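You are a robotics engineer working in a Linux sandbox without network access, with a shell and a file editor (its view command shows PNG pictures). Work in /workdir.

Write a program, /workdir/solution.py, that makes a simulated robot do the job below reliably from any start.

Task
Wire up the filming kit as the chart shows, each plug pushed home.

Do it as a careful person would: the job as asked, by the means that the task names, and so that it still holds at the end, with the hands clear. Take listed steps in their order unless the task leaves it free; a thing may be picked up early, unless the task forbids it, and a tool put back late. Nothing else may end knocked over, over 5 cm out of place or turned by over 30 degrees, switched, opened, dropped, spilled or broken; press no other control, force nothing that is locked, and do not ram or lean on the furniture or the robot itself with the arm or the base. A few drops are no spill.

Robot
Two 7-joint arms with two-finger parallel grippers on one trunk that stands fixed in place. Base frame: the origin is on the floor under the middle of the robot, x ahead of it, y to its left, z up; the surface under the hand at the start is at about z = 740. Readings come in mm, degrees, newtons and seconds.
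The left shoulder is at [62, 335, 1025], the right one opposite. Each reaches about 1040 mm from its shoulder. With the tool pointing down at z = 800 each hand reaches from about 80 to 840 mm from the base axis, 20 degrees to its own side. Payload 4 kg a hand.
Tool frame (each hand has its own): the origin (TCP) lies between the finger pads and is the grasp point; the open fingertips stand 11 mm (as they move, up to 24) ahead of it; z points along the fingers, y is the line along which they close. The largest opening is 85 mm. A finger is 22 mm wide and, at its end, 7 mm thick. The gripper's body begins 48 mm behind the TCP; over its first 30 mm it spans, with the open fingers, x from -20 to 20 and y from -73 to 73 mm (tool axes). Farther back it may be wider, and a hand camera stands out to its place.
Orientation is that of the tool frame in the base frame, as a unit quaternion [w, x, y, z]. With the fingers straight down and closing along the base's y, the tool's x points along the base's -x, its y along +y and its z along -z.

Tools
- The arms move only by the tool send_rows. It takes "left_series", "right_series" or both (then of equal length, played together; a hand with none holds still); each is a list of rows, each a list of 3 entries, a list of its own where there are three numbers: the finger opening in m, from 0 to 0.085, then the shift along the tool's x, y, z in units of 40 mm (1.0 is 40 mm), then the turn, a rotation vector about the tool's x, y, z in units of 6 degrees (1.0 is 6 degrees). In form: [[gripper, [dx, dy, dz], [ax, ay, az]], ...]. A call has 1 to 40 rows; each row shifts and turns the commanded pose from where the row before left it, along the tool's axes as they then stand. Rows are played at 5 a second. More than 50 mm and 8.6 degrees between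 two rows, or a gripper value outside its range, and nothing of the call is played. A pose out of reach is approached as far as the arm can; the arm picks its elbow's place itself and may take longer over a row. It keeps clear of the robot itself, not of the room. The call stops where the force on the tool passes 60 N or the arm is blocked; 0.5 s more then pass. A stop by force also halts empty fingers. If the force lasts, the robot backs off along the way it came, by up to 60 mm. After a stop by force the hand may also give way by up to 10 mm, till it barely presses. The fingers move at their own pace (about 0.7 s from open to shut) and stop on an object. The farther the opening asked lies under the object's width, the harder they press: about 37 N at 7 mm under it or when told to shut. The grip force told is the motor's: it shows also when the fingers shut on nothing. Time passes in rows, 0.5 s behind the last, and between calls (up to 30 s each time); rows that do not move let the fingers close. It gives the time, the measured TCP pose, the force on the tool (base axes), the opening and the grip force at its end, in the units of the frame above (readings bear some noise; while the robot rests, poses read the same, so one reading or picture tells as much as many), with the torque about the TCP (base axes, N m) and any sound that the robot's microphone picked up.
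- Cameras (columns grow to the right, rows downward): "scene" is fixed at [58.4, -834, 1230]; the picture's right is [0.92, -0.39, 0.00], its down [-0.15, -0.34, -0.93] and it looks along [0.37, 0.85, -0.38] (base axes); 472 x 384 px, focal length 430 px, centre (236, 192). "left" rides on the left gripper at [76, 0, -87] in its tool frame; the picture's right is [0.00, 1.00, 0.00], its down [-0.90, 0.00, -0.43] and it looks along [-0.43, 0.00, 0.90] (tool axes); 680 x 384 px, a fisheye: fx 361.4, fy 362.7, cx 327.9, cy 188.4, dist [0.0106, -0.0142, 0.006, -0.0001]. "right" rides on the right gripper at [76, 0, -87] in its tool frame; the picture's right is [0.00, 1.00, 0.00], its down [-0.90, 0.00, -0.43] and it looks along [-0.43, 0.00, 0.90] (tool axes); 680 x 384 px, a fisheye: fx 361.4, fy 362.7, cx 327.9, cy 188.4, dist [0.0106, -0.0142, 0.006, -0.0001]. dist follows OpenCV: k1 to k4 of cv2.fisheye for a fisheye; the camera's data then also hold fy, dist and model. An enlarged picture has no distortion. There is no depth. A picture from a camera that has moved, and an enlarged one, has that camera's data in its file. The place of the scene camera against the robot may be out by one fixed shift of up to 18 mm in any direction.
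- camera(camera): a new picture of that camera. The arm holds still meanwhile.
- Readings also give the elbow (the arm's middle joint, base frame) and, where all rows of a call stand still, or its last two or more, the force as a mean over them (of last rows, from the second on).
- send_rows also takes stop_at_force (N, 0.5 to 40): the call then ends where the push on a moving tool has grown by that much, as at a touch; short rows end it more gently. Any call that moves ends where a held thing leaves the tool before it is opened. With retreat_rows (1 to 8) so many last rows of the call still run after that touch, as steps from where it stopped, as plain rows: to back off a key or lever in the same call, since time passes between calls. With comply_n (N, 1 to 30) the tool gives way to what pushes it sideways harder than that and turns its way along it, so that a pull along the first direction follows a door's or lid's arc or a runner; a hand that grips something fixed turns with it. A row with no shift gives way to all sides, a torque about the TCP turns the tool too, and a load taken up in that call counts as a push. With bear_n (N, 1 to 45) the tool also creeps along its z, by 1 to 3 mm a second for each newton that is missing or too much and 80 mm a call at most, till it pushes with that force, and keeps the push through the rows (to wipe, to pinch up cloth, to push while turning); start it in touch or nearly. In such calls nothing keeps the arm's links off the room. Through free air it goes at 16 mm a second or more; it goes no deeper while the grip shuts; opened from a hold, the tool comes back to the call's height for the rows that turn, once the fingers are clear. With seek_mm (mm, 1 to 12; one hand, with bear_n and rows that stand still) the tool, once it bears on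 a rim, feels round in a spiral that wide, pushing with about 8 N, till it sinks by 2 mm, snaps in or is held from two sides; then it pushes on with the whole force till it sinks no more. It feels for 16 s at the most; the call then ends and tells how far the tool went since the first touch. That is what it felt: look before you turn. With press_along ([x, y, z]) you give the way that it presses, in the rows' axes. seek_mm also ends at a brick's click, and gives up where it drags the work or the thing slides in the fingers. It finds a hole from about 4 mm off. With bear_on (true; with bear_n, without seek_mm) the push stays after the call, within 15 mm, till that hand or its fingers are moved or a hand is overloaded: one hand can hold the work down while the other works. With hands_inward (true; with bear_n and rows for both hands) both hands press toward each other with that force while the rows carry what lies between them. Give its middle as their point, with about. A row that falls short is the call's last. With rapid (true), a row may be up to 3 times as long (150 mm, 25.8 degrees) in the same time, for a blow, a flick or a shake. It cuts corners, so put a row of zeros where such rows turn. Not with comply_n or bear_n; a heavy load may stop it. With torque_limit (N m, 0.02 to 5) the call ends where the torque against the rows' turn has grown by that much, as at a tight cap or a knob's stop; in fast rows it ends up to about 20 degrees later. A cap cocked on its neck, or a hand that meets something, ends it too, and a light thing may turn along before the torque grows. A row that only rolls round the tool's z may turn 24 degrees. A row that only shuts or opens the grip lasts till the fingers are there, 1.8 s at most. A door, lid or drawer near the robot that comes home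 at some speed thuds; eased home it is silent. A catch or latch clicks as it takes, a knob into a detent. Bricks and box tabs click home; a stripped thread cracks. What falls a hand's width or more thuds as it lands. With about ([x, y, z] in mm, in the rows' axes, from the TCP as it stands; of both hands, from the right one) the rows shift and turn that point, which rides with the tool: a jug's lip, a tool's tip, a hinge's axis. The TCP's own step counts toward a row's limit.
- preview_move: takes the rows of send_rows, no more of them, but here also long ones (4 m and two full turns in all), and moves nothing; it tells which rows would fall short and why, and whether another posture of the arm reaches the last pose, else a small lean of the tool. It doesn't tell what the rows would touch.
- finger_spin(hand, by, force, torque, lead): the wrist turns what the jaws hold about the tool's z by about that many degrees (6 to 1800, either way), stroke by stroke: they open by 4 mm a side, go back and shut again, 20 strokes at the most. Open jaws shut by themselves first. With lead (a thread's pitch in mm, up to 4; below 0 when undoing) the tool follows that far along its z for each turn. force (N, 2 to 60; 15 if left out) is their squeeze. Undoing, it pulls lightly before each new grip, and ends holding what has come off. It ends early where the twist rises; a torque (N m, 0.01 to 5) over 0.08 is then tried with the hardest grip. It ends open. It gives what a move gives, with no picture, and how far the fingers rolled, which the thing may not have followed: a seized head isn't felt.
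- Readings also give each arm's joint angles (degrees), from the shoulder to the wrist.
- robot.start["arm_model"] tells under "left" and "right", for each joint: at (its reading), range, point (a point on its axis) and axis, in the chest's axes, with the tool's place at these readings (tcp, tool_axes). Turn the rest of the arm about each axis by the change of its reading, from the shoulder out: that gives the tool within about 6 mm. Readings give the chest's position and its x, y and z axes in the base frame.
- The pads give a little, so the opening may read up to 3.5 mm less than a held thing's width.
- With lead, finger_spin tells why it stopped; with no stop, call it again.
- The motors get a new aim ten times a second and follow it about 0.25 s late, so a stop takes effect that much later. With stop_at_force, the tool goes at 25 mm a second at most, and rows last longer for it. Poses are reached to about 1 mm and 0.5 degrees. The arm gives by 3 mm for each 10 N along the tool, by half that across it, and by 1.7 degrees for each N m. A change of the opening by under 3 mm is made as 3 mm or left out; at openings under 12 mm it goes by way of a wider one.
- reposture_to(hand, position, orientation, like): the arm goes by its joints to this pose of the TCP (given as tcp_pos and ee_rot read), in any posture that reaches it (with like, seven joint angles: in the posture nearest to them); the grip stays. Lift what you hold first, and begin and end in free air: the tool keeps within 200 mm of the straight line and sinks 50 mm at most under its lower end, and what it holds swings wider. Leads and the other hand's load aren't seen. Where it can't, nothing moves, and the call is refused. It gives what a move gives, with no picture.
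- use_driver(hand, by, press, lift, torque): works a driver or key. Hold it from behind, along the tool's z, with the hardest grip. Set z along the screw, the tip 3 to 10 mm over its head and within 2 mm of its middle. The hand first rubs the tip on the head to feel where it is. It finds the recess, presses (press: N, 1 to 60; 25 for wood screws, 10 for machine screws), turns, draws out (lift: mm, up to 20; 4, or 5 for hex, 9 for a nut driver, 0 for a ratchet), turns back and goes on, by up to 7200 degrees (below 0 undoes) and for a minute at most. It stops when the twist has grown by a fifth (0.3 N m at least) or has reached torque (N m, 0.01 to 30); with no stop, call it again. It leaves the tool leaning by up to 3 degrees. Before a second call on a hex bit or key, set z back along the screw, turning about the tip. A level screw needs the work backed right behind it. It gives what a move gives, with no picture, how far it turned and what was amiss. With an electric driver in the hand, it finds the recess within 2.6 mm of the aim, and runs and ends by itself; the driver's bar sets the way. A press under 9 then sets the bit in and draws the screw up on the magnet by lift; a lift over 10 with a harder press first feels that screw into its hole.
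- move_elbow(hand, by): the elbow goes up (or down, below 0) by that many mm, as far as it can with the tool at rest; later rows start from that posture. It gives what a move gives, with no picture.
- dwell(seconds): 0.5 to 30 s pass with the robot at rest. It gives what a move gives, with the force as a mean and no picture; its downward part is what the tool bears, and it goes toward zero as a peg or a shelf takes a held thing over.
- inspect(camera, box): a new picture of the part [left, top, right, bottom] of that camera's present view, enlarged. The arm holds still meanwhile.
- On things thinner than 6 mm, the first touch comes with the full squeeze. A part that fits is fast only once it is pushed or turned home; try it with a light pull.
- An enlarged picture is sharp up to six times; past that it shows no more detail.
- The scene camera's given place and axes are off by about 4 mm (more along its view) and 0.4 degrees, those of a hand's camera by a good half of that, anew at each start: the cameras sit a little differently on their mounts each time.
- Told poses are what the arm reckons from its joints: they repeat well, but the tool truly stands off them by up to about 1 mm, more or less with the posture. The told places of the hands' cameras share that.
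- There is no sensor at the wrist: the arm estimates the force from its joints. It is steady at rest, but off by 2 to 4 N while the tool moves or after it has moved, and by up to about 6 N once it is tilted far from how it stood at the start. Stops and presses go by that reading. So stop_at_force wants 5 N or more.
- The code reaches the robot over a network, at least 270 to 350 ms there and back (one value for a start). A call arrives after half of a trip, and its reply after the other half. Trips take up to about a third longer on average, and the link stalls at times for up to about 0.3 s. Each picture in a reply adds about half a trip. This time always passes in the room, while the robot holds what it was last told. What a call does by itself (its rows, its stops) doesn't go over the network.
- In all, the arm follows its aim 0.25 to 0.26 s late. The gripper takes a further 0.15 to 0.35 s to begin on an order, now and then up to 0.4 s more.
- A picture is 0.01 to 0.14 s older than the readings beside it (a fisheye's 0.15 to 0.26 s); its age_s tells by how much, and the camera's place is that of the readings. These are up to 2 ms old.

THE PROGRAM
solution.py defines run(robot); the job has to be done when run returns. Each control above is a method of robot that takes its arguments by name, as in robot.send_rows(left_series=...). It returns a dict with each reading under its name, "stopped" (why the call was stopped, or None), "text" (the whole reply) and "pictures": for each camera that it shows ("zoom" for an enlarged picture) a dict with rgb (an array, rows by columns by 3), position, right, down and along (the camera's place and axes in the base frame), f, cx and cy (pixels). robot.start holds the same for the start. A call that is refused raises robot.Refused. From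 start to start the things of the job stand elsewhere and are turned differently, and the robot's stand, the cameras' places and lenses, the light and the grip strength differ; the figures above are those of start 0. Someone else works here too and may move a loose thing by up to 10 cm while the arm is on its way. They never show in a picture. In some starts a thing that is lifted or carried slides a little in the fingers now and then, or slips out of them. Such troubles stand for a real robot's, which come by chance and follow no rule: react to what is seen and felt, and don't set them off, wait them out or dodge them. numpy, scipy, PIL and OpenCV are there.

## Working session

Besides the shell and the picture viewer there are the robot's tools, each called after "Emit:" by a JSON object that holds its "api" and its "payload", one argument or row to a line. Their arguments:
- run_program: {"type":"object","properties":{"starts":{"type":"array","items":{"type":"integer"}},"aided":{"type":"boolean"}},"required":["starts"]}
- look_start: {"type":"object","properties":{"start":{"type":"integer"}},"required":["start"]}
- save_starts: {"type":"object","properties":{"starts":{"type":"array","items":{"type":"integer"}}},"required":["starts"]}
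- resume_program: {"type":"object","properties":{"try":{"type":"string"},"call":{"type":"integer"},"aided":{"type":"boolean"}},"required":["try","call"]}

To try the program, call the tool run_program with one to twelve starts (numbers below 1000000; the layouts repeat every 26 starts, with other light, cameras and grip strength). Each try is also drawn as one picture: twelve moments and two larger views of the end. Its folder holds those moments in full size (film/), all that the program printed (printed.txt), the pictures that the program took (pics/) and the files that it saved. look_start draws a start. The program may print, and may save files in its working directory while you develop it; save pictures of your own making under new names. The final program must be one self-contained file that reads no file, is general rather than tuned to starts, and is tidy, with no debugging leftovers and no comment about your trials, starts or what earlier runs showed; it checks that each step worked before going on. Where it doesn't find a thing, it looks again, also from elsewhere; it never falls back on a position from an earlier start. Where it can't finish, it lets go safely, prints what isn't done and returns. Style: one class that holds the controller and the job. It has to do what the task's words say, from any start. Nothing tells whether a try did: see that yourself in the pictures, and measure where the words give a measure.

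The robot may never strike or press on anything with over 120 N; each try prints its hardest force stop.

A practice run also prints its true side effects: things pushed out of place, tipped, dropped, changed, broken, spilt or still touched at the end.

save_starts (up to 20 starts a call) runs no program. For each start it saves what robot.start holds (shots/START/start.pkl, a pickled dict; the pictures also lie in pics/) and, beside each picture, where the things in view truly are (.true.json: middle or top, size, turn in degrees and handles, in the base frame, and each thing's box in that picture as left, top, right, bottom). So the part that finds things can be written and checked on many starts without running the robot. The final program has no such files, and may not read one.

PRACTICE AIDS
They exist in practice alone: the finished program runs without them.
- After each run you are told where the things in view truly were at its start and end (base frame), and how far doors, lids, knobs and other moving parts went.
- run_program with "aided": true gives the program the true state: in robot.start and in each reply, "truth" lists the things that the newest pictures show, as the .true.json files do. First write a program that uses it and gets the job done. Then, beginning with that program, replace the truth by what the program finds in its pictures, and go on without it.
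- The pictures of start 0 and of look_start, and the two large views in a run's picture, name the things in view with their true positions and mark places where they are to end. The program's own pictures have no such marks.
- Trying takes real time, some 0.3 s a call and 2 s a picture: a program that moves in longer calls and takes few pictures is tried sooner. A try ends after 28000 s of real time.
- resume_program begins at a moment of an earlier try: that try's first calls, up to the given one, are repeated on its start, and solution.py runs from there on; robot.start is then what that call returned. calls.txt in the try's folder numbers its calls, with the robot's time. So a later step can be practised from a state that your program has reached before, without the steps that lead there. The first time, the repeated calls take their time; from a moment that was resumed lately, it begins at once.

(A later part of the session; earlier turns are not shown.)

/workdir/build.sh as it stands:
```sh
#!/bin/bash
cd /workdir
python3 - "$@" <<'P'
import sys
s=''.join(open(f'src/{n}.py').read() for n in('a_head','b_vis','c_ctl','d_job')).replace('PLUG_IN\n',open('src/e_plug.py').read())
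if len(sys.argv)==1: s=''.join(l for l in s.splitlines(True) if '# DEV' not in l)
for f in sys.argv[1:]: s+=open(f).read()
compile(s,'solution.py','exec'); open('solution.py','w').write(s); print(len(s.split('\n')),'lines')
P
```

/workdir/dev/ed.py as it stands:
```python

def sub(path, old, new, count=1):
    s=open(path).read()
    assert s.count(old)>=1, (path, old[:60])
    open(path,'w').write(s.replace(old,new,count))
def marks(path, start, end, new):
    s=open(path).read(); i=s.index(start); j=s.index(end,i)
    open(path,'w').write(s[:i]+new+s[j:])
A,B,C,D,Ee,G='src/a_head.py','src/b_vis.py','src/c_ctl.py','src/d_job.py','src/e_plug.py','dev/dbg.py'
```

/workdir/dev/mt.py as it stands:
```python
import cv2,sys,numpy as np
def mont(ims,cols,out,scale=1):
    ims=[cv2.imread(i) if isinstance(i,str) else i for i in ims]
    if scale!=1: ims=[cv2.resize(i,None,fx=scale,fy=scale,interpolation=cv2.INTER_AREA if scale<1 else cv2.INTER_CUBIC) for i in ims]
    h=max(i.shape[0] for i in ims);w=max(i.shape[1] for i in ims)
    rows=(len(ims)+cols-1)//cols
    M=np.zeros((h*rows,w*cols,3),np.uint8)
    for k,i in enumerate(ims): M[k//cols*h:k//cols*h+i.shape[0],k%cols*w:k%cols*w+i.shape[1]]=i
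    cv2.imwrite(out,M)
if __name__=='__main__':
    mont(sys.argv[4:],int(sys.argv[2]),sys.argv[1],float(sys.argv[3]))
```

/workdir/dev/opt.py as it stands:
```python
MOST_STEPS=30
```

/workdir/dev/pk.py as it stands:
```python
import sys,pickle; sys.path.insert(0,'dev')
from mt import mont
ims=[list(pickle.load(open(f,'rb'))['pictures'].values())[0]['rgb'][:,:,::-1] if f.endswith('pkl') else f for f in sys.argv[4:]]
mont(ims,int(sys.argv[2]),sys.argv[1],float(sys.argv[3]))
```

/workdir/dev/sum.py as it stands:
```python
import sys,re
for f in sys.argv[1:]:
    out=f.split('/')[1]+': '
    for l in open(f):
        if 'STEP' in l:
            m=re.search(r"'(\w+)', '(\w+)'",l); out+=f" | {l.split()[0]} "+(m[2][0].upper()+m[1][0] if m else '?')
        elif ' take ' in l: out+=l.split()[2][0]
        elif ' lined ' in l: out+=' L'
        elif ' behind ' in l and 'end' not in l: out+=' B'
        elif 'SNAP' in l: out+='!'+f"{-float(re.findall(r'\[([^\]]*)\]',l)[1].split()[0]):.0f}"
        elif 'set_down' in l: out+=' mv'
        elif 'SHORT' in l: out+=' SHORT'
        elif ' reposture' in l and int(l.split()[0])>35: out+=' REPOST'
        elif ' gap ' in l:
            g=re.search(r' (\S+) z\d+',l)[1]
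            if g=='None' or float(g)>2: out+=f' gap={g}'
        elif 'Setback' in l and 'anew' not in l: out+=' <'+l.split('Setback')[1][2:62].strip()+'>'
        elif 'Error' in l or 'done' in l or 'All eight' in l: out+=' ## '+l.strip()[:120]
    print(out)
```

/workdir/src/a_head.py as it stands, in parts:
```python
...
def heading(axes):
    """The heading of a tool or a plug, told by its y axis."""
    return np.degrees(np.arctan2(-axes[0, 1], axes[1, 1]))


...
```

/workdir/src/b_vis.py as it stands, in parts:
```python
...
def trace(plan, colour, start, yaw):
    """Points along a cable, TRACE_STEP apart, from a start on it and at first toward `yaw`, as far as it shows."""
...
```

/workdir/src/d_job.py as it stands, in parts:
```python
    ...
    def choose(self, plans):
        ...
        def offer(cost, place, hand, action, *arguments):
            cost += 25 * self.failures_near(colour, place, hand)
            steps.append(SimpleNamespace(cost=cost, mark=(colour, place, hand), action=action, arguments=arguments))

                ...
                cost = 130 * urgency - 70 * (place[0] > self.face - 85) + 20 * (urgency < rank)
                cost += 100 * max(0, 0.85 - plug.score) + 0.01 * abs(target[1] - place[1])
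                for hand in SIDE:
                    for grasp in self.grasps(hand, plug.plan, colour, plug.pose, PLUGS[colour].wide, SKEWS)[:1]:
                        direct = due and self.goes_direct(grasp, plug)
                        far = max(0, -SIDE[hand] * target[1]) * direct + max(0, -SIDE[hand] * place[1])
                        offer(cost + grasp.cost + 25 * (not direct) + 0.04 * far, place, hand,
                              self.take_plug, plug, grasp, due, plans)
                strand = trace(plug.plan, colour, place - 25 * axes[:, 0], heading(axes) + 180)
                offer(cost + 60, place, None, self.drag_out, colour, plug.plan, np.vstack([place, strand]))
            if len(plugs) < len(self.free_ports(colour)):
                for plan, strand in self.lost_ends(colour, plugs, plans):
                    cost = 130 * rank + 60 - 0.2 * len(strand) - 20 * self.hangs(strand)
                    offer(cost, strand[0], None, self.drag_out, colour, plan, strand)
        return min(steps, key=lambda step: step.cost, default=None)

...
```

View /workdir/v/a.png

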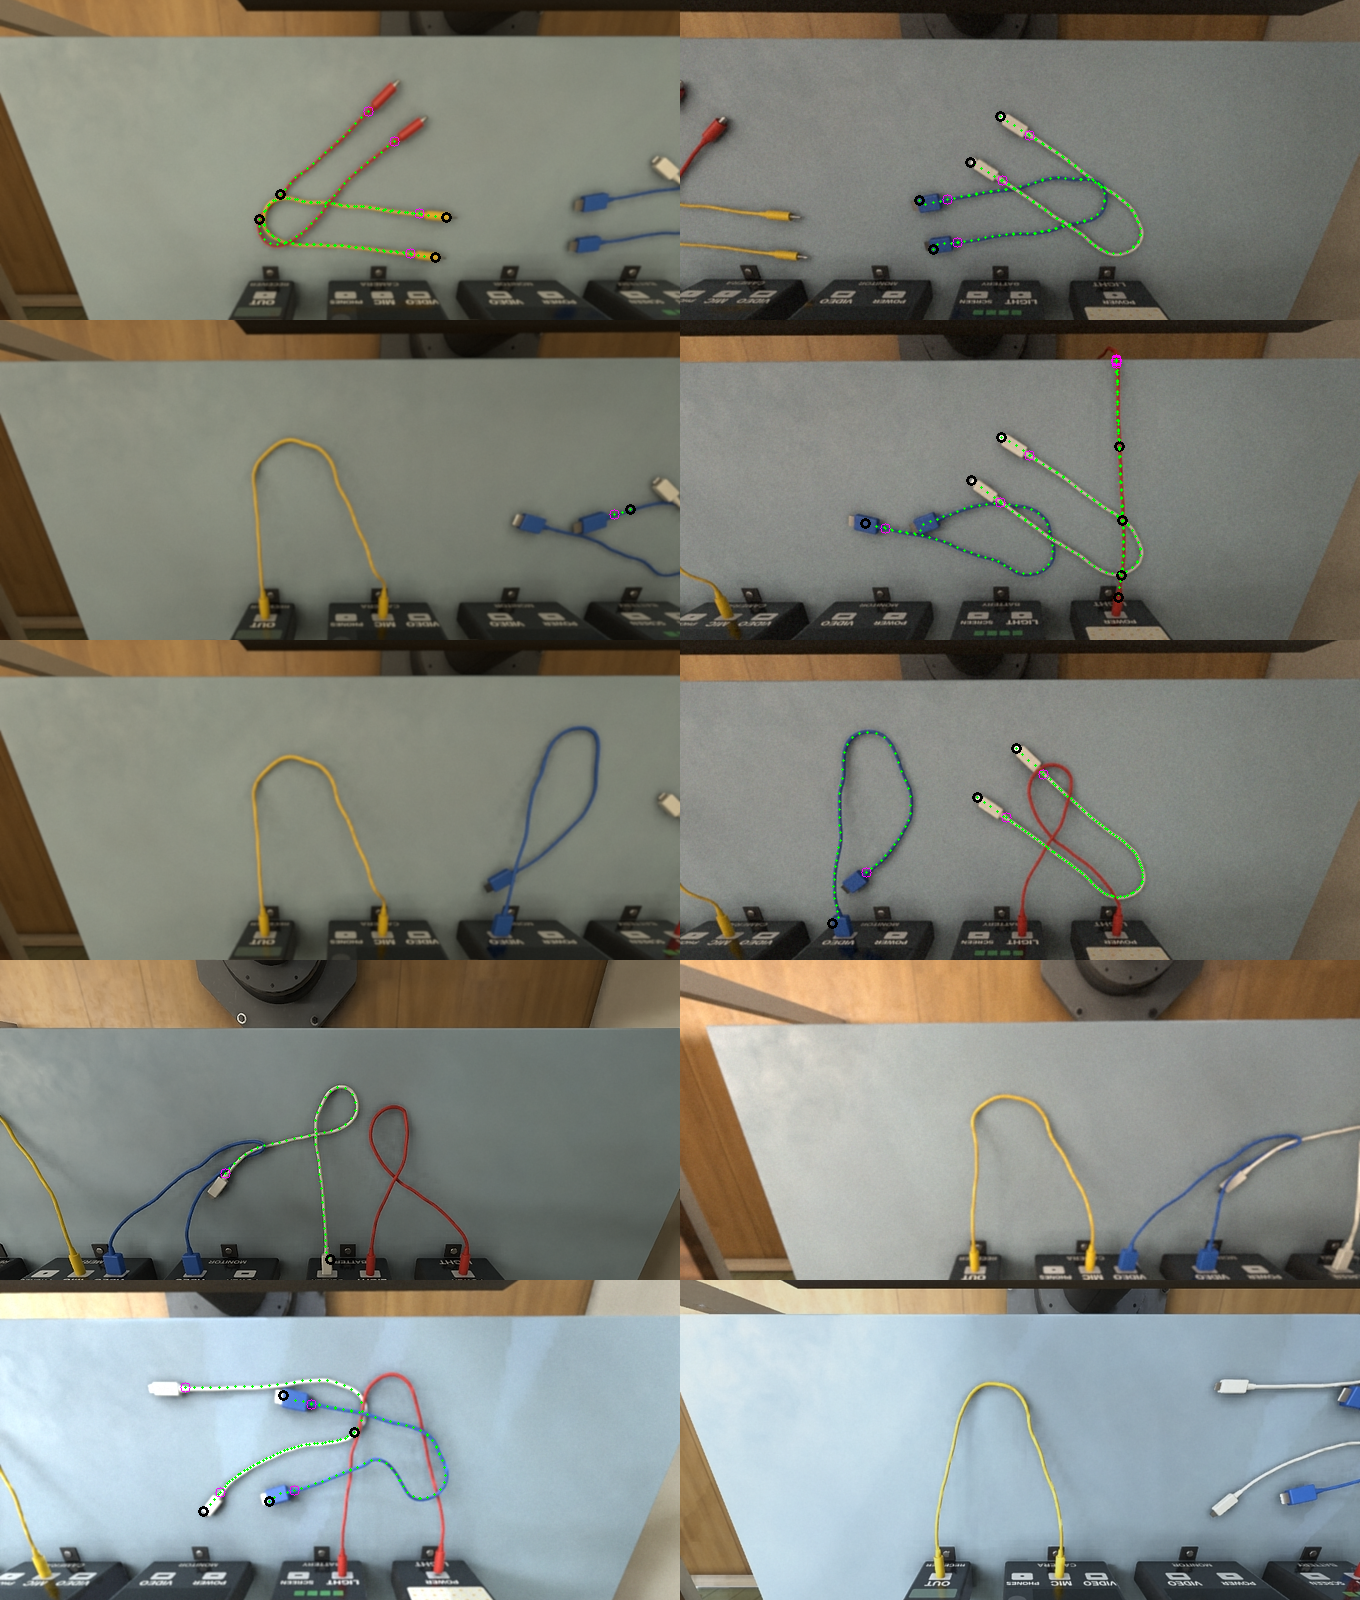

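```bash
cd /workdir && python3 - <<'E'
exec(open('dev/ed.py').read())
sub(D,'''                strand = trace(plug.plan, colour, place - 25 * axes[:, 0], heading(axes) + 180)
                offer(cost + 60, place, None, self.drag_out, colour, plug.plan, np.vstack([place, strand]))
''','''                plan, strand = max(((plan, trace(plan, colour, place - 25 * axes[:, 0], heading(axes) + 180))
                                    for plan in plans), key=lambda traced: len(traced[1]))
                offer(cost + 60, place, None, self.drag_out, colour, plan, np.vstack([place, strand]))
''')
E
./build.sh dev/dbg.py dev/opt.py
```

```text
1359 lines
```

Emit:
{"api": "run_program", "payload": {
  "starts": [0,11,14,16,18,20],
  "aided": true
}}

```text
start 0: the program ran to its end; ended at 1140 s after 488 calls; force stops 0; side effects: none; picture: runs/015_start0/film.png
truly, at the start (base frame, mm): red lead middle [367.0, -380.0, 744.0]; red plug middle [259.0, -297.0, 746.0], turned 43.0 degrees; red plug middle [295.0, -263.0, 746.0], turned 37.0 degrees; white lead middle [388.0, 201.0, 744.0]; white plug middle [289.0, 108.0, 744.0], turned 150.0 degrees; white plug middle [341.0, 71.0, 745.0], turned 148.0 degrees; blue lead middle [392.0, 130.0, 744.0]; blue plug middle [383.0, -9.0, 746.0], turned -170.0 degrees; blue plug middle [443.0, 2.0, 746.0], turned -173.0 degrees; yellow lead middle [417.0, -354.0, 744.0]; yellow plug middle [402.0, -214.0, 746.0], turned -5.0 degrees; yellow plug middle [461.0, -221.0, 746.0], turned -7.0 degrees; wiring chart middle [769.0, -164.0, 873.0], turned -94.0 degrees
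truly, at the end (base frame, mm): red lead middle [359.0, 177.0, 760.0]; red plug middle [485.0, 245.0, 790.0], turned 90.0 degrees; red plug middle [485.0, 115.0, 790.0], turned 90.0 degrees; white lead middle [355.0, 7.0, 764.0]; white plug middle [483.0, -60.0, 790.0], turned -90.0 degrees; white plug middle [483.0, 55.0, 790.0], turned -90.0 degrees; blue lead middle [354.0, -188.0, 765.0]; blue plug middle [484.0, -240.0, 790.0], turned -90.0 degrees; blue plug middle [484.0, -130.0, 790.0], turned -90.0 degrees; yellow lead middle [358.0, -383.0, 764.0]; yellow plug middle [487.0, -290.0, 790.0], turned -90.0 degrees; yellow plug middle [487.0, -450.0, 790.0], turned -90.0 degrees
1140 All eight plugs are home.

start 11: the program ran to its end; ended at 1133 s after 505 calls; force stops 0; side effects: none; picture: runs/015_start11/film.png
truly, at the start (base frame, mm): red lead middle [337.0, -201.0, 743.0]; red plug middle [331.0, -63.0, 746.0], turned -10.0 degrees; red plug middle [391.0, -73.0, 746.0], turned -10.0 degrees; white lead middle [405.0, 156.0, 743.0]; white plug middle [346.0, 32.0, 744.0], turned 167.0 degrees; white plug middle [405.0, 19.0, 744.0], turned 167.0 degrees; blue lead middle [542.0, 221.0, 743.0]; blue plug middle [466.0, 106.0, 746.0], turned 159.0 degrees; blue plug middle [522.0, 85.0, 746.0], turned 159.0 degrees; yellow lead middle [525.0, -199.0, 743.0]; yellow plug middle [531.0, -59.0, 746.0], turned -15.0 degrees; yellow plug middle [589.0, -74.0, 746.0], turned -15.0 degrees
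truly, at the end (base frame, mm): red lead middle [466.0, 285.0, 766.0]; red plug middle [585.0, 215.0, 790.0], turned -90.0 degrees; red plug middle [584.0, 345.0, 790.0], turned -90.0 degrees; white lead middle [469.0, 97.0, 770.0]; white plug middle [583.0, 40.0, 790.0], turned -90.0 degrees; white plug middle [583.0, 155.0, 790.0], turned -90.0 degrees; blue lead middle [494.0, -7.0, 771.0]; blue plug middle [584.0, -139.0, 790.0], turned -93.0 degrees; blue plug middle [584.0, -31.0, 790.0], turned -88.0 degrees; yellow lead middle [461.0, -291.0, 766.0]; yellow plug middle [587.0, -190.0, 790.0], turned -90.0 degrees; yellow plug middle [587.0, -350.0, 790.0], turned 89.0 degrees
1133 All eight plugs are home.

start 14: the program ran to its end; ended at 1510 s after 656 calls; force stops 0; side effects: none; picture: runs/015_start14/film.png
truly, at the start (base frame, mm): red lead middle [250.0, -219.0, 743.0]; red plug middle [264.0, -81.0, 746.0], turned -18.0 degrees; red plug middle [321.0, -100.0, 746.0], turned -18.0 degrees; white lead middle [302.0, 191.0, 743.0]; white plug middle [271.0, 58.0, 744.0], turned 180.0 degrees; white plug middle [331.0, 57.0, 744.0], turned 180.0 degrees; blue lead middle [435.0, 319.0, 743.0]; blue plug middle [406.0, 188.0, 746.0], turned 173.0 degrees; blue plug middle [465.0, 181.0, 746.0], turned 173.0 degrees; yellow lead middle [361.0, -160.0, 743.0]; yellow plug middle [357.0, -20.0, 746.0], turned -11.0 degrees; yellow plug middle [416.0, -31.0, 746.0], turned -11.0 degrees
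truly, at the end (base frame, mm): red lead middle [385.0, 277.0, 780.0]; red plug middle [484.0, 265.0, 790.0], turned -89.0 degrees; red plug middle [485.0, 395.0, 790.0], turned -90.0 degrees; white lead middle [393.0, 203.0, 764.0]; white plug middle [483.0, 90.0, 790.0], turned -91.0 degrees; white plug middle [483.0, 205.0, 790.0], turned -90.0 degrees; blue lead middle [355.0, -25.0, 773.0]; blue plug middle [484.0, 20.0, 790.0], turned 90.0 degrees; blue plug middle [484.0, -90.0, 790.0], turned -90.0 degrees; yellow lead middle [357.0, -221.0, 764.0]; yellow plug middle [487.0, -140.0, 790.0], turned -90.0 degrees; yellow plug middle [487.0, -300.0, 790.0], turned -90.0 degrees
1509 All eight plugs are home.

start 16: the program ran to its end; ended at 1081 s after 482 calls; force stops 0; side effects: none; picture: runs/015_start16/film.png
truly, at the start (base frame, mm): red lead middle [384.0, -115.0, 743.0]; red plug middle [362.0, 21.0, 746.0], turned -3.0 degrees; red plug middle [422.0, 18.0, 746.0], turned -3.0 degrees; white lead middle [352.0, 227.0, 743.0]; white plug middle [251.0, 133.0, 744.0], turned 146.0 degrees; white plug middle [301.0, 99.0, 744.0], turned 146.0 degrees; blue lead middle [468.0, 241.0, 744.0]; blue plug middle [429.0, 125.0, 746.0], turned 153.0 degrees; blue plug middle [482.0, 97.0, 746.0], turned 153.0 degrees; yellow lead middle [403.0, -258.0, 744.0]; yellow plug middle [406.0, -118.0, 746.0], turned -14.0 degrees; yellow plug middle [465.0, -131.0, 746.0], turned -13.0 degrees
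truly, at the end (base frame, mm): red lead middle [360.0, 275.0, 768.0]; red plug middle [485.0, 345.0, 790.0], turned -91.0 degrees; red plug middle [484.0, 215.0, 790.0], turned -90.0 degrees; white lead middle [355.0, 96.0, 764.0]; white plug middle [483.0, 40.0, 790.0], turned -90.0 degrees; white plug middle [483.0, 155.0, 790.0], turned -90.0 degrees; blue lead middle [360.0, -116.0, 764.0]; blue plug middle [484.0, -140.0, 790.0], turned -90.0 degrees; blue plug middle [484.0, -30.0, 790.0], turned -90.0 degrees; yellow lead middle [361.0, -286.0, 765.0]; yellow plug middle [487.0, -190.0, 790.0], turned -90.0 degrees; yellow plug middle [487.0, -350.0, 790.0], turned -90.0 degrees
1081 All eight plugs are home.

start 18: the program ran to its end; ended at 1400 s after 619 calls; force stops 0; side effects: none; picture: runs/015_start18/film.png
truly, at the start (base frame, mm): red lead middle [334.0, -373.0, 744.0]; red plug middle [325.0, -235.0, 746.0], turned -8.0 degrees; red plug middle [384.0, -244.0, 746.0], turned -10.0 degrees; white lead middle [328.0, 94.0, 743.0]; white plug middle [279.0, -13.0, 744.0], turned 144.0 degrees; white plug middle [328.0, -48.0, 744.0], turned 144.0 degrees; blue lead middle [430.0, 230.0, 743.0]; blue plug middle [363.0, 116.0, 746.0], turned 153.0 degrees; blue plug middle [417.0, 89.0, 746.0], turned 153.0 degrees; yellow lead middle [387.0, -245.0, 743.0]; yellow plug middle [406.0, -106.0, 746.0], turned -20.0 degrees; yellow plug middle [463.0, -126.0, 746.0], turned -20.0 degrees; wiring chart middle [709.0, -27.0, 873.0], turned -93.0 degrees
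truly, at the end (base frame, mm): red lead middle [357.0, 240.0, 779.0]; red plug middle [485.0, 165.0, 790.0], turned -91.0 degrees; red plug middle [485.0, 295.0, 790.0], turned 90.0 degrees; white lead middle [377.0, 60.0, 766.0]; white plug middle [483.0, -10.0, 790.0], turned -90.0 degrees; white plug middle [483.0, 105.0, 791.0], turned -90.0 degrees; blue lead middle [354.0, -140.0, 765.0]; blue plug middle [484.0, -190.0, 790.0], turned -91.0 degrees; blue plug middle [484.0, -80.0, 790.0], turned -90.0 degrees; yellow lead middle [372.0, -318.0, 766.0]; yellow plug middle [487.0, -400.0, 790.0], turned -91.0 degrees; yellow plug middle [487.0, -240.0, 790.0], turned -90.0 degrees
1400 All eight plugs are home.

start 20: the program ran to its end; ended at 1429 s after 567 calls; force stops 1, the hardest at 561 N; side effects: none; picture: runs/015_start20/film.png
truly, at the start (base frame, mm): red lead middle [344.0, -244.0, 743.0]; red plug middle [284.0, -119.0, 746.0], turned 13.0 degrees; red plug middle [342.0, -105.0, 746.0], turned 13.0 degrees; white lead middle [341.0, 205.0, 743.0]; white plug middle [343.0, 68.0, 744.0], turned -167.0 degrees; white plug middle [401.0, 82.0, 744.0], turned -167.0 degrees; blue lead middle [408.0, 325.0, 743.0]; blue plug middle [436.0, 190.0, 746.0], turned -155.0 degrees; blue plug middle [491.0, 214.0, 746.0], turned -155.0 degrees; yellow lead middle [509.0, -116.0, 743.0]; yellow plug middle [543.0, -19.0, 746.0], turned 3.0 degrees; yellow plug middle [602.0, -16.0, 746.0], turned 3.0 degrees
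truly, at the end (base frame, mm): red lead middle [412.0, -279.0, 748.0]; red plug middle [436.0, -222.0, 747.0], turned 102.0 degrees; red plug middle [346.0, -153.0, 746.0], turned -153.0 degrees; white lead middle [341.0, 205.0, 743.0]; white plug middle [343.0, 68.0, 744.0], turned -167.0 degrees; white plug middle [401.0, 82.0, 744.0], turned -167.0 degrees; blue lead middle [440.0, 268.0, 746.0]; blue plug middle [435.0, 186.0, 746.0], turned -140.0 degrees; blue plug middle [453.0, 105.0, 748.0], turned -177.0 degrees; yellow lead middle [429.0, -195.0, 764.0]; yellow plug middle [536.0, -140.0, 789.0], turned -89.0 degrees; yellow plug middle [537.0, -300.0, 790.0], turned -90.0 degrees
1428 Not done: no plug is home in LIGHT POWER, BATTERY LIGHT, MONITOR VIDEO, CAMERA VIDEO, BATTERY SCREEN, MON
```

```bash
cd /workdir; python3 dev/sum.py runs/015_*/log.txt | cut -c1-900; grep -v '   push' runs/015_start20/log.txt | grep -v -e lined | cut -c1-260 | head -120
```

```text
015_start0:  | 37 Yd REPOST <the right arm did not get there.> | 56 Ytr L!10 | 135 Yd mv | 175 Ytr mv | 220 Ytr mv | 283 Ytr L!22 | 371 Btl mv | 416 Rtr <the plug is not where it was seen.> | 440 Rtr mv | 511 Rtr L!10 | 598 Rtl L!17 | 693 Btr L!17 | 782 Btr L!18 | 857 Wtl L!10 | 926 Wtr mv | 982 Wtl L!8 ## 1140 All eight plugs are home.
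015_start11:  | 38 Ytr L!16 | 120 Yd mv | 164 Yd mv | 202 Ytr L!16 | 282 Btl mv | 330 Rtr mv | 387 Rtl L!13 | 485 Rtl L!13 | 553 Btl L!17 | 630 Btl mv | 674 Btl L!21 | 761 Wtl L!17 | 842 Wtl mv | 893 Wd mv | 939 Wtr mv | 985 Wtl L!9 ## 1133 All eight plugs are home.
015_start14:  | 39 Ytr L!12 | 125 Ytr L!19 | 210 Bd mv | 252 Rtr <no room to set the plug down.> | 286 Rtr mv | 332 Rtr mv | 374 Rtr mv | 422 Rtr mv | 466 Rtl mv | 511 Rtl mv | 555 Rd | 616 Rtl mv | 660 Rtl mv | 705 Rtl mv REPOST | 767 Rtl mv | 810 Rtl mv | 855 Rtl mv | 899 Rtl L!20 | 1008 Rtl L!9 | 1083 Btl mv | 1132 Btl L!16 | 1218 Btl L!14 | 1297 Wtl L!13 | 1371 Wtl L!13 ## 1509 All eight plugs are home.
015_start16:  | 38 Ytl <the plug can't be taken as it lies.> | 62 Yd <the cable is not where it was seen.> | 77 Ytr mv | 126 Ytr L!17 | 211 Rtl L!9 | 295 Yd <the cable is not where it was seen.> | 310 Yd mv | 353 Ytr L!17 | 428 Rtl mv | 486 Rtl L!11 | 584 Btl mv | 649 Btl SHORT <the carry ended early (stopped in row 3 (left hand): the for> | 700 Btl L!17 | 777 Btl L!14 | 856 Wtl L!14 | 934 Wtl L!8 ## 1081 All eight plugs are home.
015_start18:  | 39 Ytr mv | 91 Ytr L!16 | 173 Ytr L!9 | 257 Btl mv | 306 Rtr mv | 366 Rd mv | 414 Rtr mv | 463 Rtr mv | 511 Rtl L!20 | 615 Rtl L!15 | 692 Btl <the plug is not where it was seen.> | 718 Btl <the plug is not where it was seen.> | 741 Btr mv | 790 Btl L!11 | 876 Btr SHORT REPOST L!13 | 968 Wtl L!8 | 1038 Wtr mv SHORT <the carry ended early (stopped in row 7 (right hand): the fo> | 1087 Wtl L!16 gap=None <no blue plug shows in MONITOR VIDEO.> | 1251 Btr L!8 ## 1400 All eight plugs are home.
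015_start20:  | 39 Yd mv | 85 Ytr L!17 | 170 Ytr L!12 | 251 Btl mv | 297 Rtr mv | 346 Rtr mv | 390 Rtr mv | 436 Rtr REPOST <no room to set the plug down.> | 476 Rd mv | 517 Rtr mv | 559 Rtr mv | 610 Rtr <no room to set the plug down.> | 646 Rtr <no room to set the plug down.> | 682 Rd mv | 718 Rtr mv | 763 Rtr mv | 817 Rtr mv | 871 Rtr mv | 917 Rtl mv | 968 Rtl mv | 1019 Rtr mv | 1068 Rd mv | 1110 Rtr <the plug is not where it was seen.> | 1133 Rtr <the fingers shut on nothing.> | 1169 Rtl <the fingers shut on nothing.> | 1205 Rtr <the fingers shut on nothing.> SHORT | 1239 Rtl mv | 1289 Rtr mv | 1340 Rtr mv | 1388 Rtl <no room to set the plug down.> ## 1428 Not done: no plug is home in LIGHT POWER, BATTERY LIGHT, MONITOR VIDEO, CAMERA VIDEO, BATTERY SCREEN, MONITOR POWER
17   reposture right [ 419.8 -300.1 1130.5] 39
29   reposture left [ 420.2  300.1 1130. ] 38
34 survey None 550.2071638000932 27.45005509010486
39 STEP z4 c6 (-9, 'drag_out', 'yellow', array([542., -21., 746.]), None) edge 252.5
39   strand 90 [542. -21.] [ 465.8 -199. ] [539.7 -11. ]
56   down w 2.8 yaw 30 open 18 cost 6 sq False [ 1.1  0.9 -0.1]  [ -7.  50. -48. 121. -84. -32. -82.] 36
56   set_down w 2.8 [ 481.5 -118.3  767. ] 30 -> [289.3 -58.9 767. ] 30
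85 STEP z7 c22 (-68, 'take_plug', 'yellow', array([486., -57., 746.]), 'right') edge 252.5
85   take right head 53 score 0.99 RECEIVER OUT True
93   port z8 [ 547.3 -301.3  790. ] [-2.9  0.4  0. ]
100   close z10 [486.5 -58.3 746. ] [54.3  0.   0. ] sh 0.88 T[485.8 -56.6 746. ] 54 90
110   down w 12.1 yaw 54 open 26 cost 0 sq True [-0.  -0.1  0.5]  [-12.  62. -63. 114. -91. -41. -47.] 53
110   inhand z11 w 12.1 [-0.5 -0.3 23.7] d [-2.6 -0.4 -0. ] [-0.2 -3.3 -0. ] sh 0.90 [485.3 -60.6 746. ] T[486.8 -57.6 746. ] 54 90
127   inhand z12 w 12.1 [-0.8 -1.  23.8] d [ 0.3 -0.6 -0. ] [-0.1 -4.5 -0. ] sh 0.84 [ 493.7 -302.2  789.6] T[ 497. -301.  790.] 0 90
161   gap RECEIVER OUT 0.83 z13 T[ 535. -300.  790.] 0 90
170 STEP z15 c64 (3, 'take_plug', 'yellow', array([375.,  22., 746.]), 'right') edge 252.5
170   take right head 105 score 0.99 CAMERA MIC True
177   port z16 [ 547.2 -140.7  790. ] [-3.  -0.1  0. ]
185   close z18 [376.7  21.9 746. ] [102.   0.   0.] sh 0.95 T[376.4  22.  746. ] 102 90
194   down w 12.1 yaw 102 open 26 cost 0 sq True [ 0.5 -0.2  0. ]  [  -6.   72.  -74.  111. -104.  -49.    3.] 67
194   inhand z19 w 12.1 [-0.1 -0.2 23. ] d [-3.4 -0.6  0. ] [ 0.2 -3.8 -0. ] sh 0.88 [378.1  18.7 746. ] T[376.4  22.  746. ] 102 90
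208   inhand z20 w 12.1 [ 0.2 -0.9 22.9] d [-0.2 -0.7  0. ] [0.  0.6 0. ] sh 0.77 [ 492.7 -141.3  789.5] T[ 496. -140.  789.] 1 90
242   gap CAMERA MIC 1.49 z21 T[ 534. -140.  790.] 0 90
251 STEP z23 c107 (111, 'take_plug', 'blue', array([492., 215., 746.]), 'left') edge 252.5
251   take left head -68 score 1.00 MONITOR VIDEO False
262   close z25 [492.5 213.3 746. ] [-64.9   0.    0. ] sh 0.74 T[491.2 213.5 746. ] -65 90
272   down w 21.1 yaw -50 open 41 cost 4 sq True [0.5 0.1 0.1]  [-33.  56. -57. 122. -94. -29. -34.] 45
272   set_down w 21.1 [485.9 221.9 767.7] -50 -> [452.3 113.3 767.7] -86
297 STEP z27 c125 (167, 'take_plug', 'red', array([ 325., -124.,  746.]), 'right') edge 252.5
297   take right head 82 score 0.95 LIGHT POWER False
310   close z29 [ 327.8 -122.9  746. ] [78.4  0.   0. ] sh 0.93 T[ 327. -123.  746.] 79 90
320   down w 12.1 yaw 78 open 21 cost 10 sq False [-0.1 -0.1  0.6]  [-26.  69. -77. 140. -81. -50. -40.] 67
320   set_down w 12.1 [ 325.5 -133.8  768.2] 78 -> [445.8 -56.5 768.2] 53
346 STEP z31 c143 (159, 'take_plug', 'red', array([452., -49., 746.]), 'right') edge 252.5
346   take right head 53 score 0.96 LIGHT POWER False
356   close z33 [452.2 -48.5 748.8] [55.6 10.8  0. ] sh 0.87 T[452. -48. 749.] 55 79
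366   down w 12.1 yaw 56 open 26 cost 0 sq True [ 0.1  0.8 -0.2]  [-11.  63. -67. 119. -86. -45. -54.] 56
366   set_down w 12.1 [446.  -56.8 767.4] 56 -> [ 418.9 -148.8  767.2] 7
390 STEP z35 c161 (160, 'take_plug', 'red', array([350., -63., 746.]), 'right') edge 252.5
390   take right head 105 score 0.98 LIGHT POWER False
402   close z37 [352.  -64.3 746. ] [109.6   0.    0. ] sh 0.97 T[351. -64. 746.] 110 90
411   down w 12.1 yaw 110 open 26 cost 0 sq True [0.1 0.4 0.4]  [-19.  90. -95. 121. -95. -74.   9.] 94
411   set_down w 12.1 [355.8 -74.3 768. ] 110 -> [ 422.5 -176.6  768. ] 21
436 STEP z39 c179 (167, 'take_plug', 'red', array([ 424., -137.,  746.]), 'right') edge 252.5
436   take right head 60 score 0.93 LIGHT POWER False
445   close z40 [ 422.5 -139.1  746. ] [57.1  0.   0. ] sh 1.00 T[ 423. -136.  746.] 57 90
445   no route right [ 420.1 -143.4  836.8] 60 [ 420.3 -146.2  836.9] 72
452   reposture right [ 420.1 -300.2 1129.9] 39
463   down w 11.5 yaw 72 open 27 cost 31 sq False [ 0.4 -0.  -0.8]  [-44.  77. -71. 133. -68. -32. -29.] 69
463 Setback: no room to set the plug down.
463   let_go [ 420.7 -146.2  766.1] 11.5
468 Setback: it has to be tried anew.
476 STEP z42 c195 (198, 'drag_out', 'red', array([ 432., -171.,  746.]), None) edge 252.5
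476   strand 99 [ 432. -171.] [ 316.3 -340.9] [ 442.7 -164.3]
493   down w 2.5 yaw 94 open 18 cost 6 sq False [0.5 0.1 0.5]  [ -58.   83.  -88.  129. -103.  -66.   26.] 84
493   set_down w 2.5 [ 366.2 -289.9  767.6] 94 -> [ 342.8 -379.9  767. ] 94
517 STEP z45 c210 (187, 'take_plug', 'red', array([ 386., -231.,  746.]), 'right') edge 252.5
517   take right head 45 score 0.84 LIGHT POWER False
528   close z47 [ 387.5 -232.5  746. ] [46.9  0.   0. ] sh 0.70 T[ 387. -231.  751.] 47 86
538   down w 11.5 yaw 62 open 32 cost 33 sq False [ 1.1 -0.3  6.8]  [-45.  59. -68. 138. -85. -35. -31.] 54
538   set_down w 11.5 [ 383.4 -242.5  774.4] 62 -> [ 387.8 -182.3  774.4] 59
559 STEP z49 c228 (180, 'take_plug', 'red', array([ 387., -168.,  746.]), 'right') edge 252.5
559   take right head 68 score 0.92 LIGHT POWER False
572   close z51 [ 390.2 -166.4  746. ] [64.  0.  0.] sh 0.89 T[ 389. -166.  746.] 64 90
586   down w 23.9 yaw 109 open 51 cost 23 sq False [-0.5 -0.  -0.5]  [ -36.   81.  -85.  120. -105.  -63.   28.] 81
586   set_down w 23.9 [ 391.1 -170.3  767.1] 109 -> [ 409.8 -275.4  767.4] 53
610 STEP z53 c246 (166, 'take_plug', 'red', array([ 414., -263.,  746.]), 'right') edge 252.5
610   take right head 53 score 0.85 LIGHT POWER False
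620   close z55 [ 414.2 -261.4  746. ] [51.8  0.   0. ] sh 0.91 T[ 414. -260.  746.] 52 90
634   down w 17.7 yaw 67 open 32 cost 4 sq True [-0.1  0.2  0.7]  [-54.  75. -82. 131. -92. -54. -10.] 74
634 Setback: no room to set the plug down.
634   let_go [ 409.7 -271.4  768.3] 17.7
639 Setback: it has to be tried anew.
646 STEP z57 c262 (163, 'take_plug', 'red', array([ 404., -293.,  746.]), 'right') edge 252.5
646   take right head 45 score 0.87 LIGHT POWER False
656   close z59 [ 403.  -295.1  747.8] [52.6  7.1  0. ] sh 0.39 T[ 406. -291.  746.] 54 90
666   down w 9.6 yaw 53 open 26 cost 0 sq True [ 4.1 28.8 57.2] stopped in row 1 (right hand): the force on the tool passed its limit at 561 N (the readings are from after the stop); the commanded pose is now the measured one [-64.  68. -86. 138. -92. -44. -22
666 Setback: no room to set the plug down.
666   let_go [ 400.4 -275.1  824.8] 9.6
674 Setback: it has to be tried anew.
682 STEP z61 c279 (127, 'drag_out', 'red', array([ 473., -277.,  746.]), None) edge 252.0
682   strand 100 [ 473. -277.] [ 317.1 -398.9] [ 387. -172.]
696   down w 2.8 yaw 15 open 18 cost 6 sq False [-0.5 -0.1 -0.1]  [-33.  49. -53. 138. -65. -36. -99.] 39
696   set_down w 2.8 [ 434.5 -286.2  767. ] 15 -> [ 412.9 -196.2  767.1] 15
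718 STEP z64 c294 (186, 'take_plug', 'red', array([ 453., -186.,  746.]), 'right') edge 252.5
718   take right head 22 score 1.00 LIGHT POWER False
728   close z66 [ 452.5 -185.1  746. ] [22.  0.  0.] sh 0.95 T[ 452. -184.  747.] 22 86
738   down w 12.1 yaw 22 open 26 cost 0 sq True [ 0.3 -0.  -0.1]  [ -15.   48.  -49.  133.  -71.  -34. -100.] 35
738   set_down w 12.1 [ 442.6 -189.3  767.5] 22 -> [446.7 -56.6 767.5] 57
763 STEP z68 c312 (160, 'take_plug', 'red', array([403., -58., 746.]), 'right') edge 252.5
763   take right head 75 score 0.99 LIGHT POWER False
774   close z70 [403.9 -58.8 746. ] [76.8  0.   0. ] sh 0.97 T[403. -58. 746.] 77 90
784   down w 12.1 yaw 77 open 26 cost 0 sq True [ 0.1 -0.   0.8]  [-11.  55. -57. 123. -96. -28. -27.] 45
784   set_down w 12.1 [401.4 -69.6 768.4] 77 -> [ 320.2 -239.7  768.4] -135
817 STEP z72 c330 (161, 'take_plug', 'red', array([ 303., -242.,  746.]), 'right') edge 252.5
817   take right head -142 score 0.93 LIGHT POWER False
832   close z74 [ 304.9 -239.2  746. ] [-143.4    0.     0. ] sh 0.98 T[ 306. -239.  746.] -143 90
841   down w 12.1 yaw -143 open 26 cost 0 sq True [-0.6 -0.2 -0.2]  [ -19.   82.  -86.  119. -113.  -92.  118.] 82
841   set_down w 12.1 [ 313.2 -232.8  767.4] -143 -> [320.3 -79.5 767.4] 137
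871 STEP z76 c348 (160, 'take_plug', 'red', array([310., -77., 746.]), 'right') edge 252.5
871   take right head 135 score 1.00 LIGHT POWER False
884   close z78 [312.9 -75.2 746. ] [132.7   0.    0. ] sh 0.98 T[312. -75. 746.] 133 90
895   down w 11.5 yaw 133 open 26 cost 0 sq True [-0.2 -0.1  0.3]  [ -16.   69.  -74.  120. -116.  -50.   43.] 65
895   set_down w 11.5 [320.2 -83.4 767.9] 133 -> [319.7 -80.9 767.9] 132
917 STEP z80 c366 (188, 'take_plug', 'red', array([310., -73., 746.]), 'left') edge 252.5
917   take left head 128 score 1.00 LIGHT POWER False
933   close z82 [310.7 -73.7 746. ] [129.7   0.    0. ] sh 0.94 T[312. -72. 746.] 129 90
942   down w 12.1 yaw 130 open 26 cost 0 sq True [ 0.1 -0.3  0.7]  [  28.   80.  -76.   72. -119.  -94.  133.] 73
942   set_down w 12.1 [317.9 -82.5 768.3] 130 -> [ 322.  -128.7  768.3] 148
968 STEP z84 c384 (190, 'take_plug', 'red', array([ 310., -121.,  746.]), 'left') edge 252.5
968   take left head 142 score 0.95 LIGHT POWER False
983   close z86 [ 312.  -123.2  746. ] [144.2   0.    0. ] sh 0.91 T[ 313. -122.  746.] 144 90
993   down w 11.5 yaw 144 open 26 cost 0 sq True [-0.5  0.2  0.5]  [  32.   80.  -75.   62. -122.  -93.  125.] 73
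993   set_down w 11.5 [ 320.5 -129.4  768.1] 144 -> [ 322.6 -175.3  768.1] 166
1019 STEP z88 c402 (160, 'take_plug', 'red', array([ 414., -103.,  746.]), 'right') edge 252.5
1019   take right head 90 score 0.99 LIGHT POWER False
1030   close z90 [ 415.9 -104.9  748.9] [87.8 11.2  0. ] sh 0.93 T[ 415. -104.  749.] 87 79
1040   down w 12.1 yaw 73 open 32 cost 4 sq True [ 0.9  0.5 -0.4]  [  -9.   46.  -40.  126. -109.  -12.  -15.] 29
1040   set_down w 12.1 [ 413.5 -115.   767.2] 73 -> [ 325.6 -201.4  767.2] 161
1068 STEP z92 c420 (206, 'drag_out', 'red', array([ 315., -188.,  746.]), None) edge 252.5
```

View /workdir/runs/015_start20/film.png

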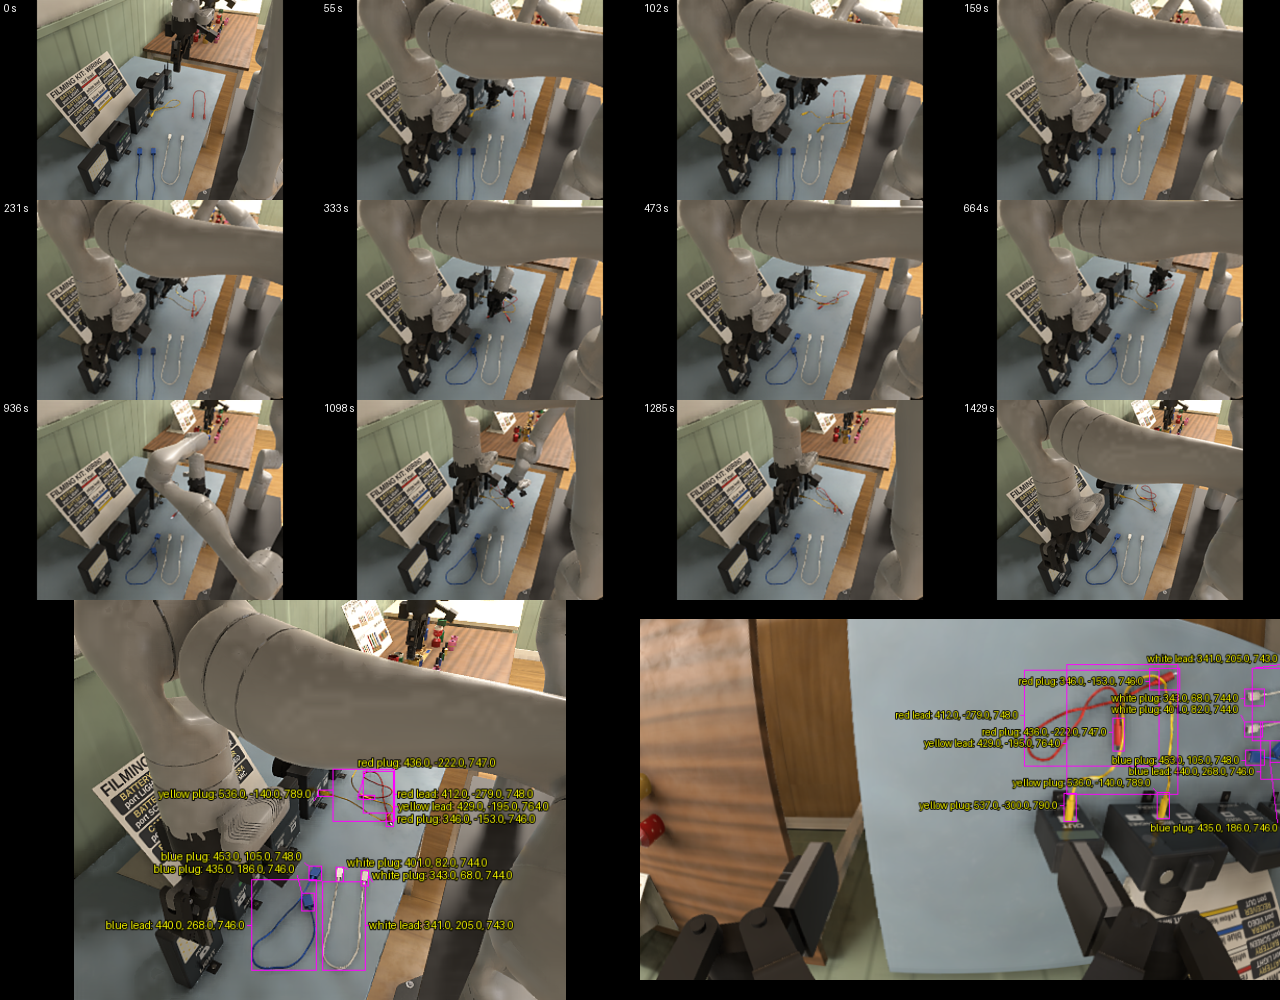

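```bash
cd /workdir && d=runs/015_start20; awk '$1>=646 && $1<=682' $d/log.txt | cut -c1-420; sed -n 262,280p $d/calls.txt; python3 dev/pk.py v/a.png 3 0.75 $d/z026.png $d/z027.png $d/z056.png $d/z057.png $d/z058.png $d/z059.png $d/z060.png $d/z061.png $d/film/07_*.png
```

```text
646 STEP z57 c262 (163, 'take_plug', 'red', array([ 404., -293.,  746.]), 'right') edge 252.5
646   take right head 45 score 0.87 LIGHT POWER False
656   close z59 [ 403.  -295.1  747.8] [52.6  7.1  0. ] sh 0.39 T[ 406. -291.  746.] 54 90
666   down w 9.6 yaw 53 open 26 cost 0 sq True [ 4.1 28.8 57.2] stopped in row 1 (right hand): the force on the tool passed its limit at 561 N (the readings are from after the stop); the commanded pose is now the measured one [-64.  68. -86. 138. -92. -44. -22.] 72
666 Setback: no room to set the plug down.
666   let_go [ 400.4 -275.1  824.8] 9.6
674 Setback: it has to be tried anew.
682 STEP z61 c279 (127, 'drag_out', 'red', array([ 473., -277.,  746.]), None) edge 252.0
682   strand 100 [ 473. -277.] [ 317.1 -398.9] [ 387. -172.]
262 639.0 s send_rows
263 643.2 s send_rows
264 643.5 s inspect
265 645.9 s send_rows
266 646.2 s inspect
267 649.5 s send_rows
268 653.1 s send_rows
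269 653.5 s inspect
270 655.8 s send_rows
271 656.1 s inspect
272 658.8 s send_rows
273 661.2 s send_rows
274 664.0 s send_rows
275 665.6 s send_rows
276 667.3 s send_rows
277 670.5 s send_rows
278 671.9 s send_rows
279 673.9 s send_rows
280 678.3 s send_rows
```

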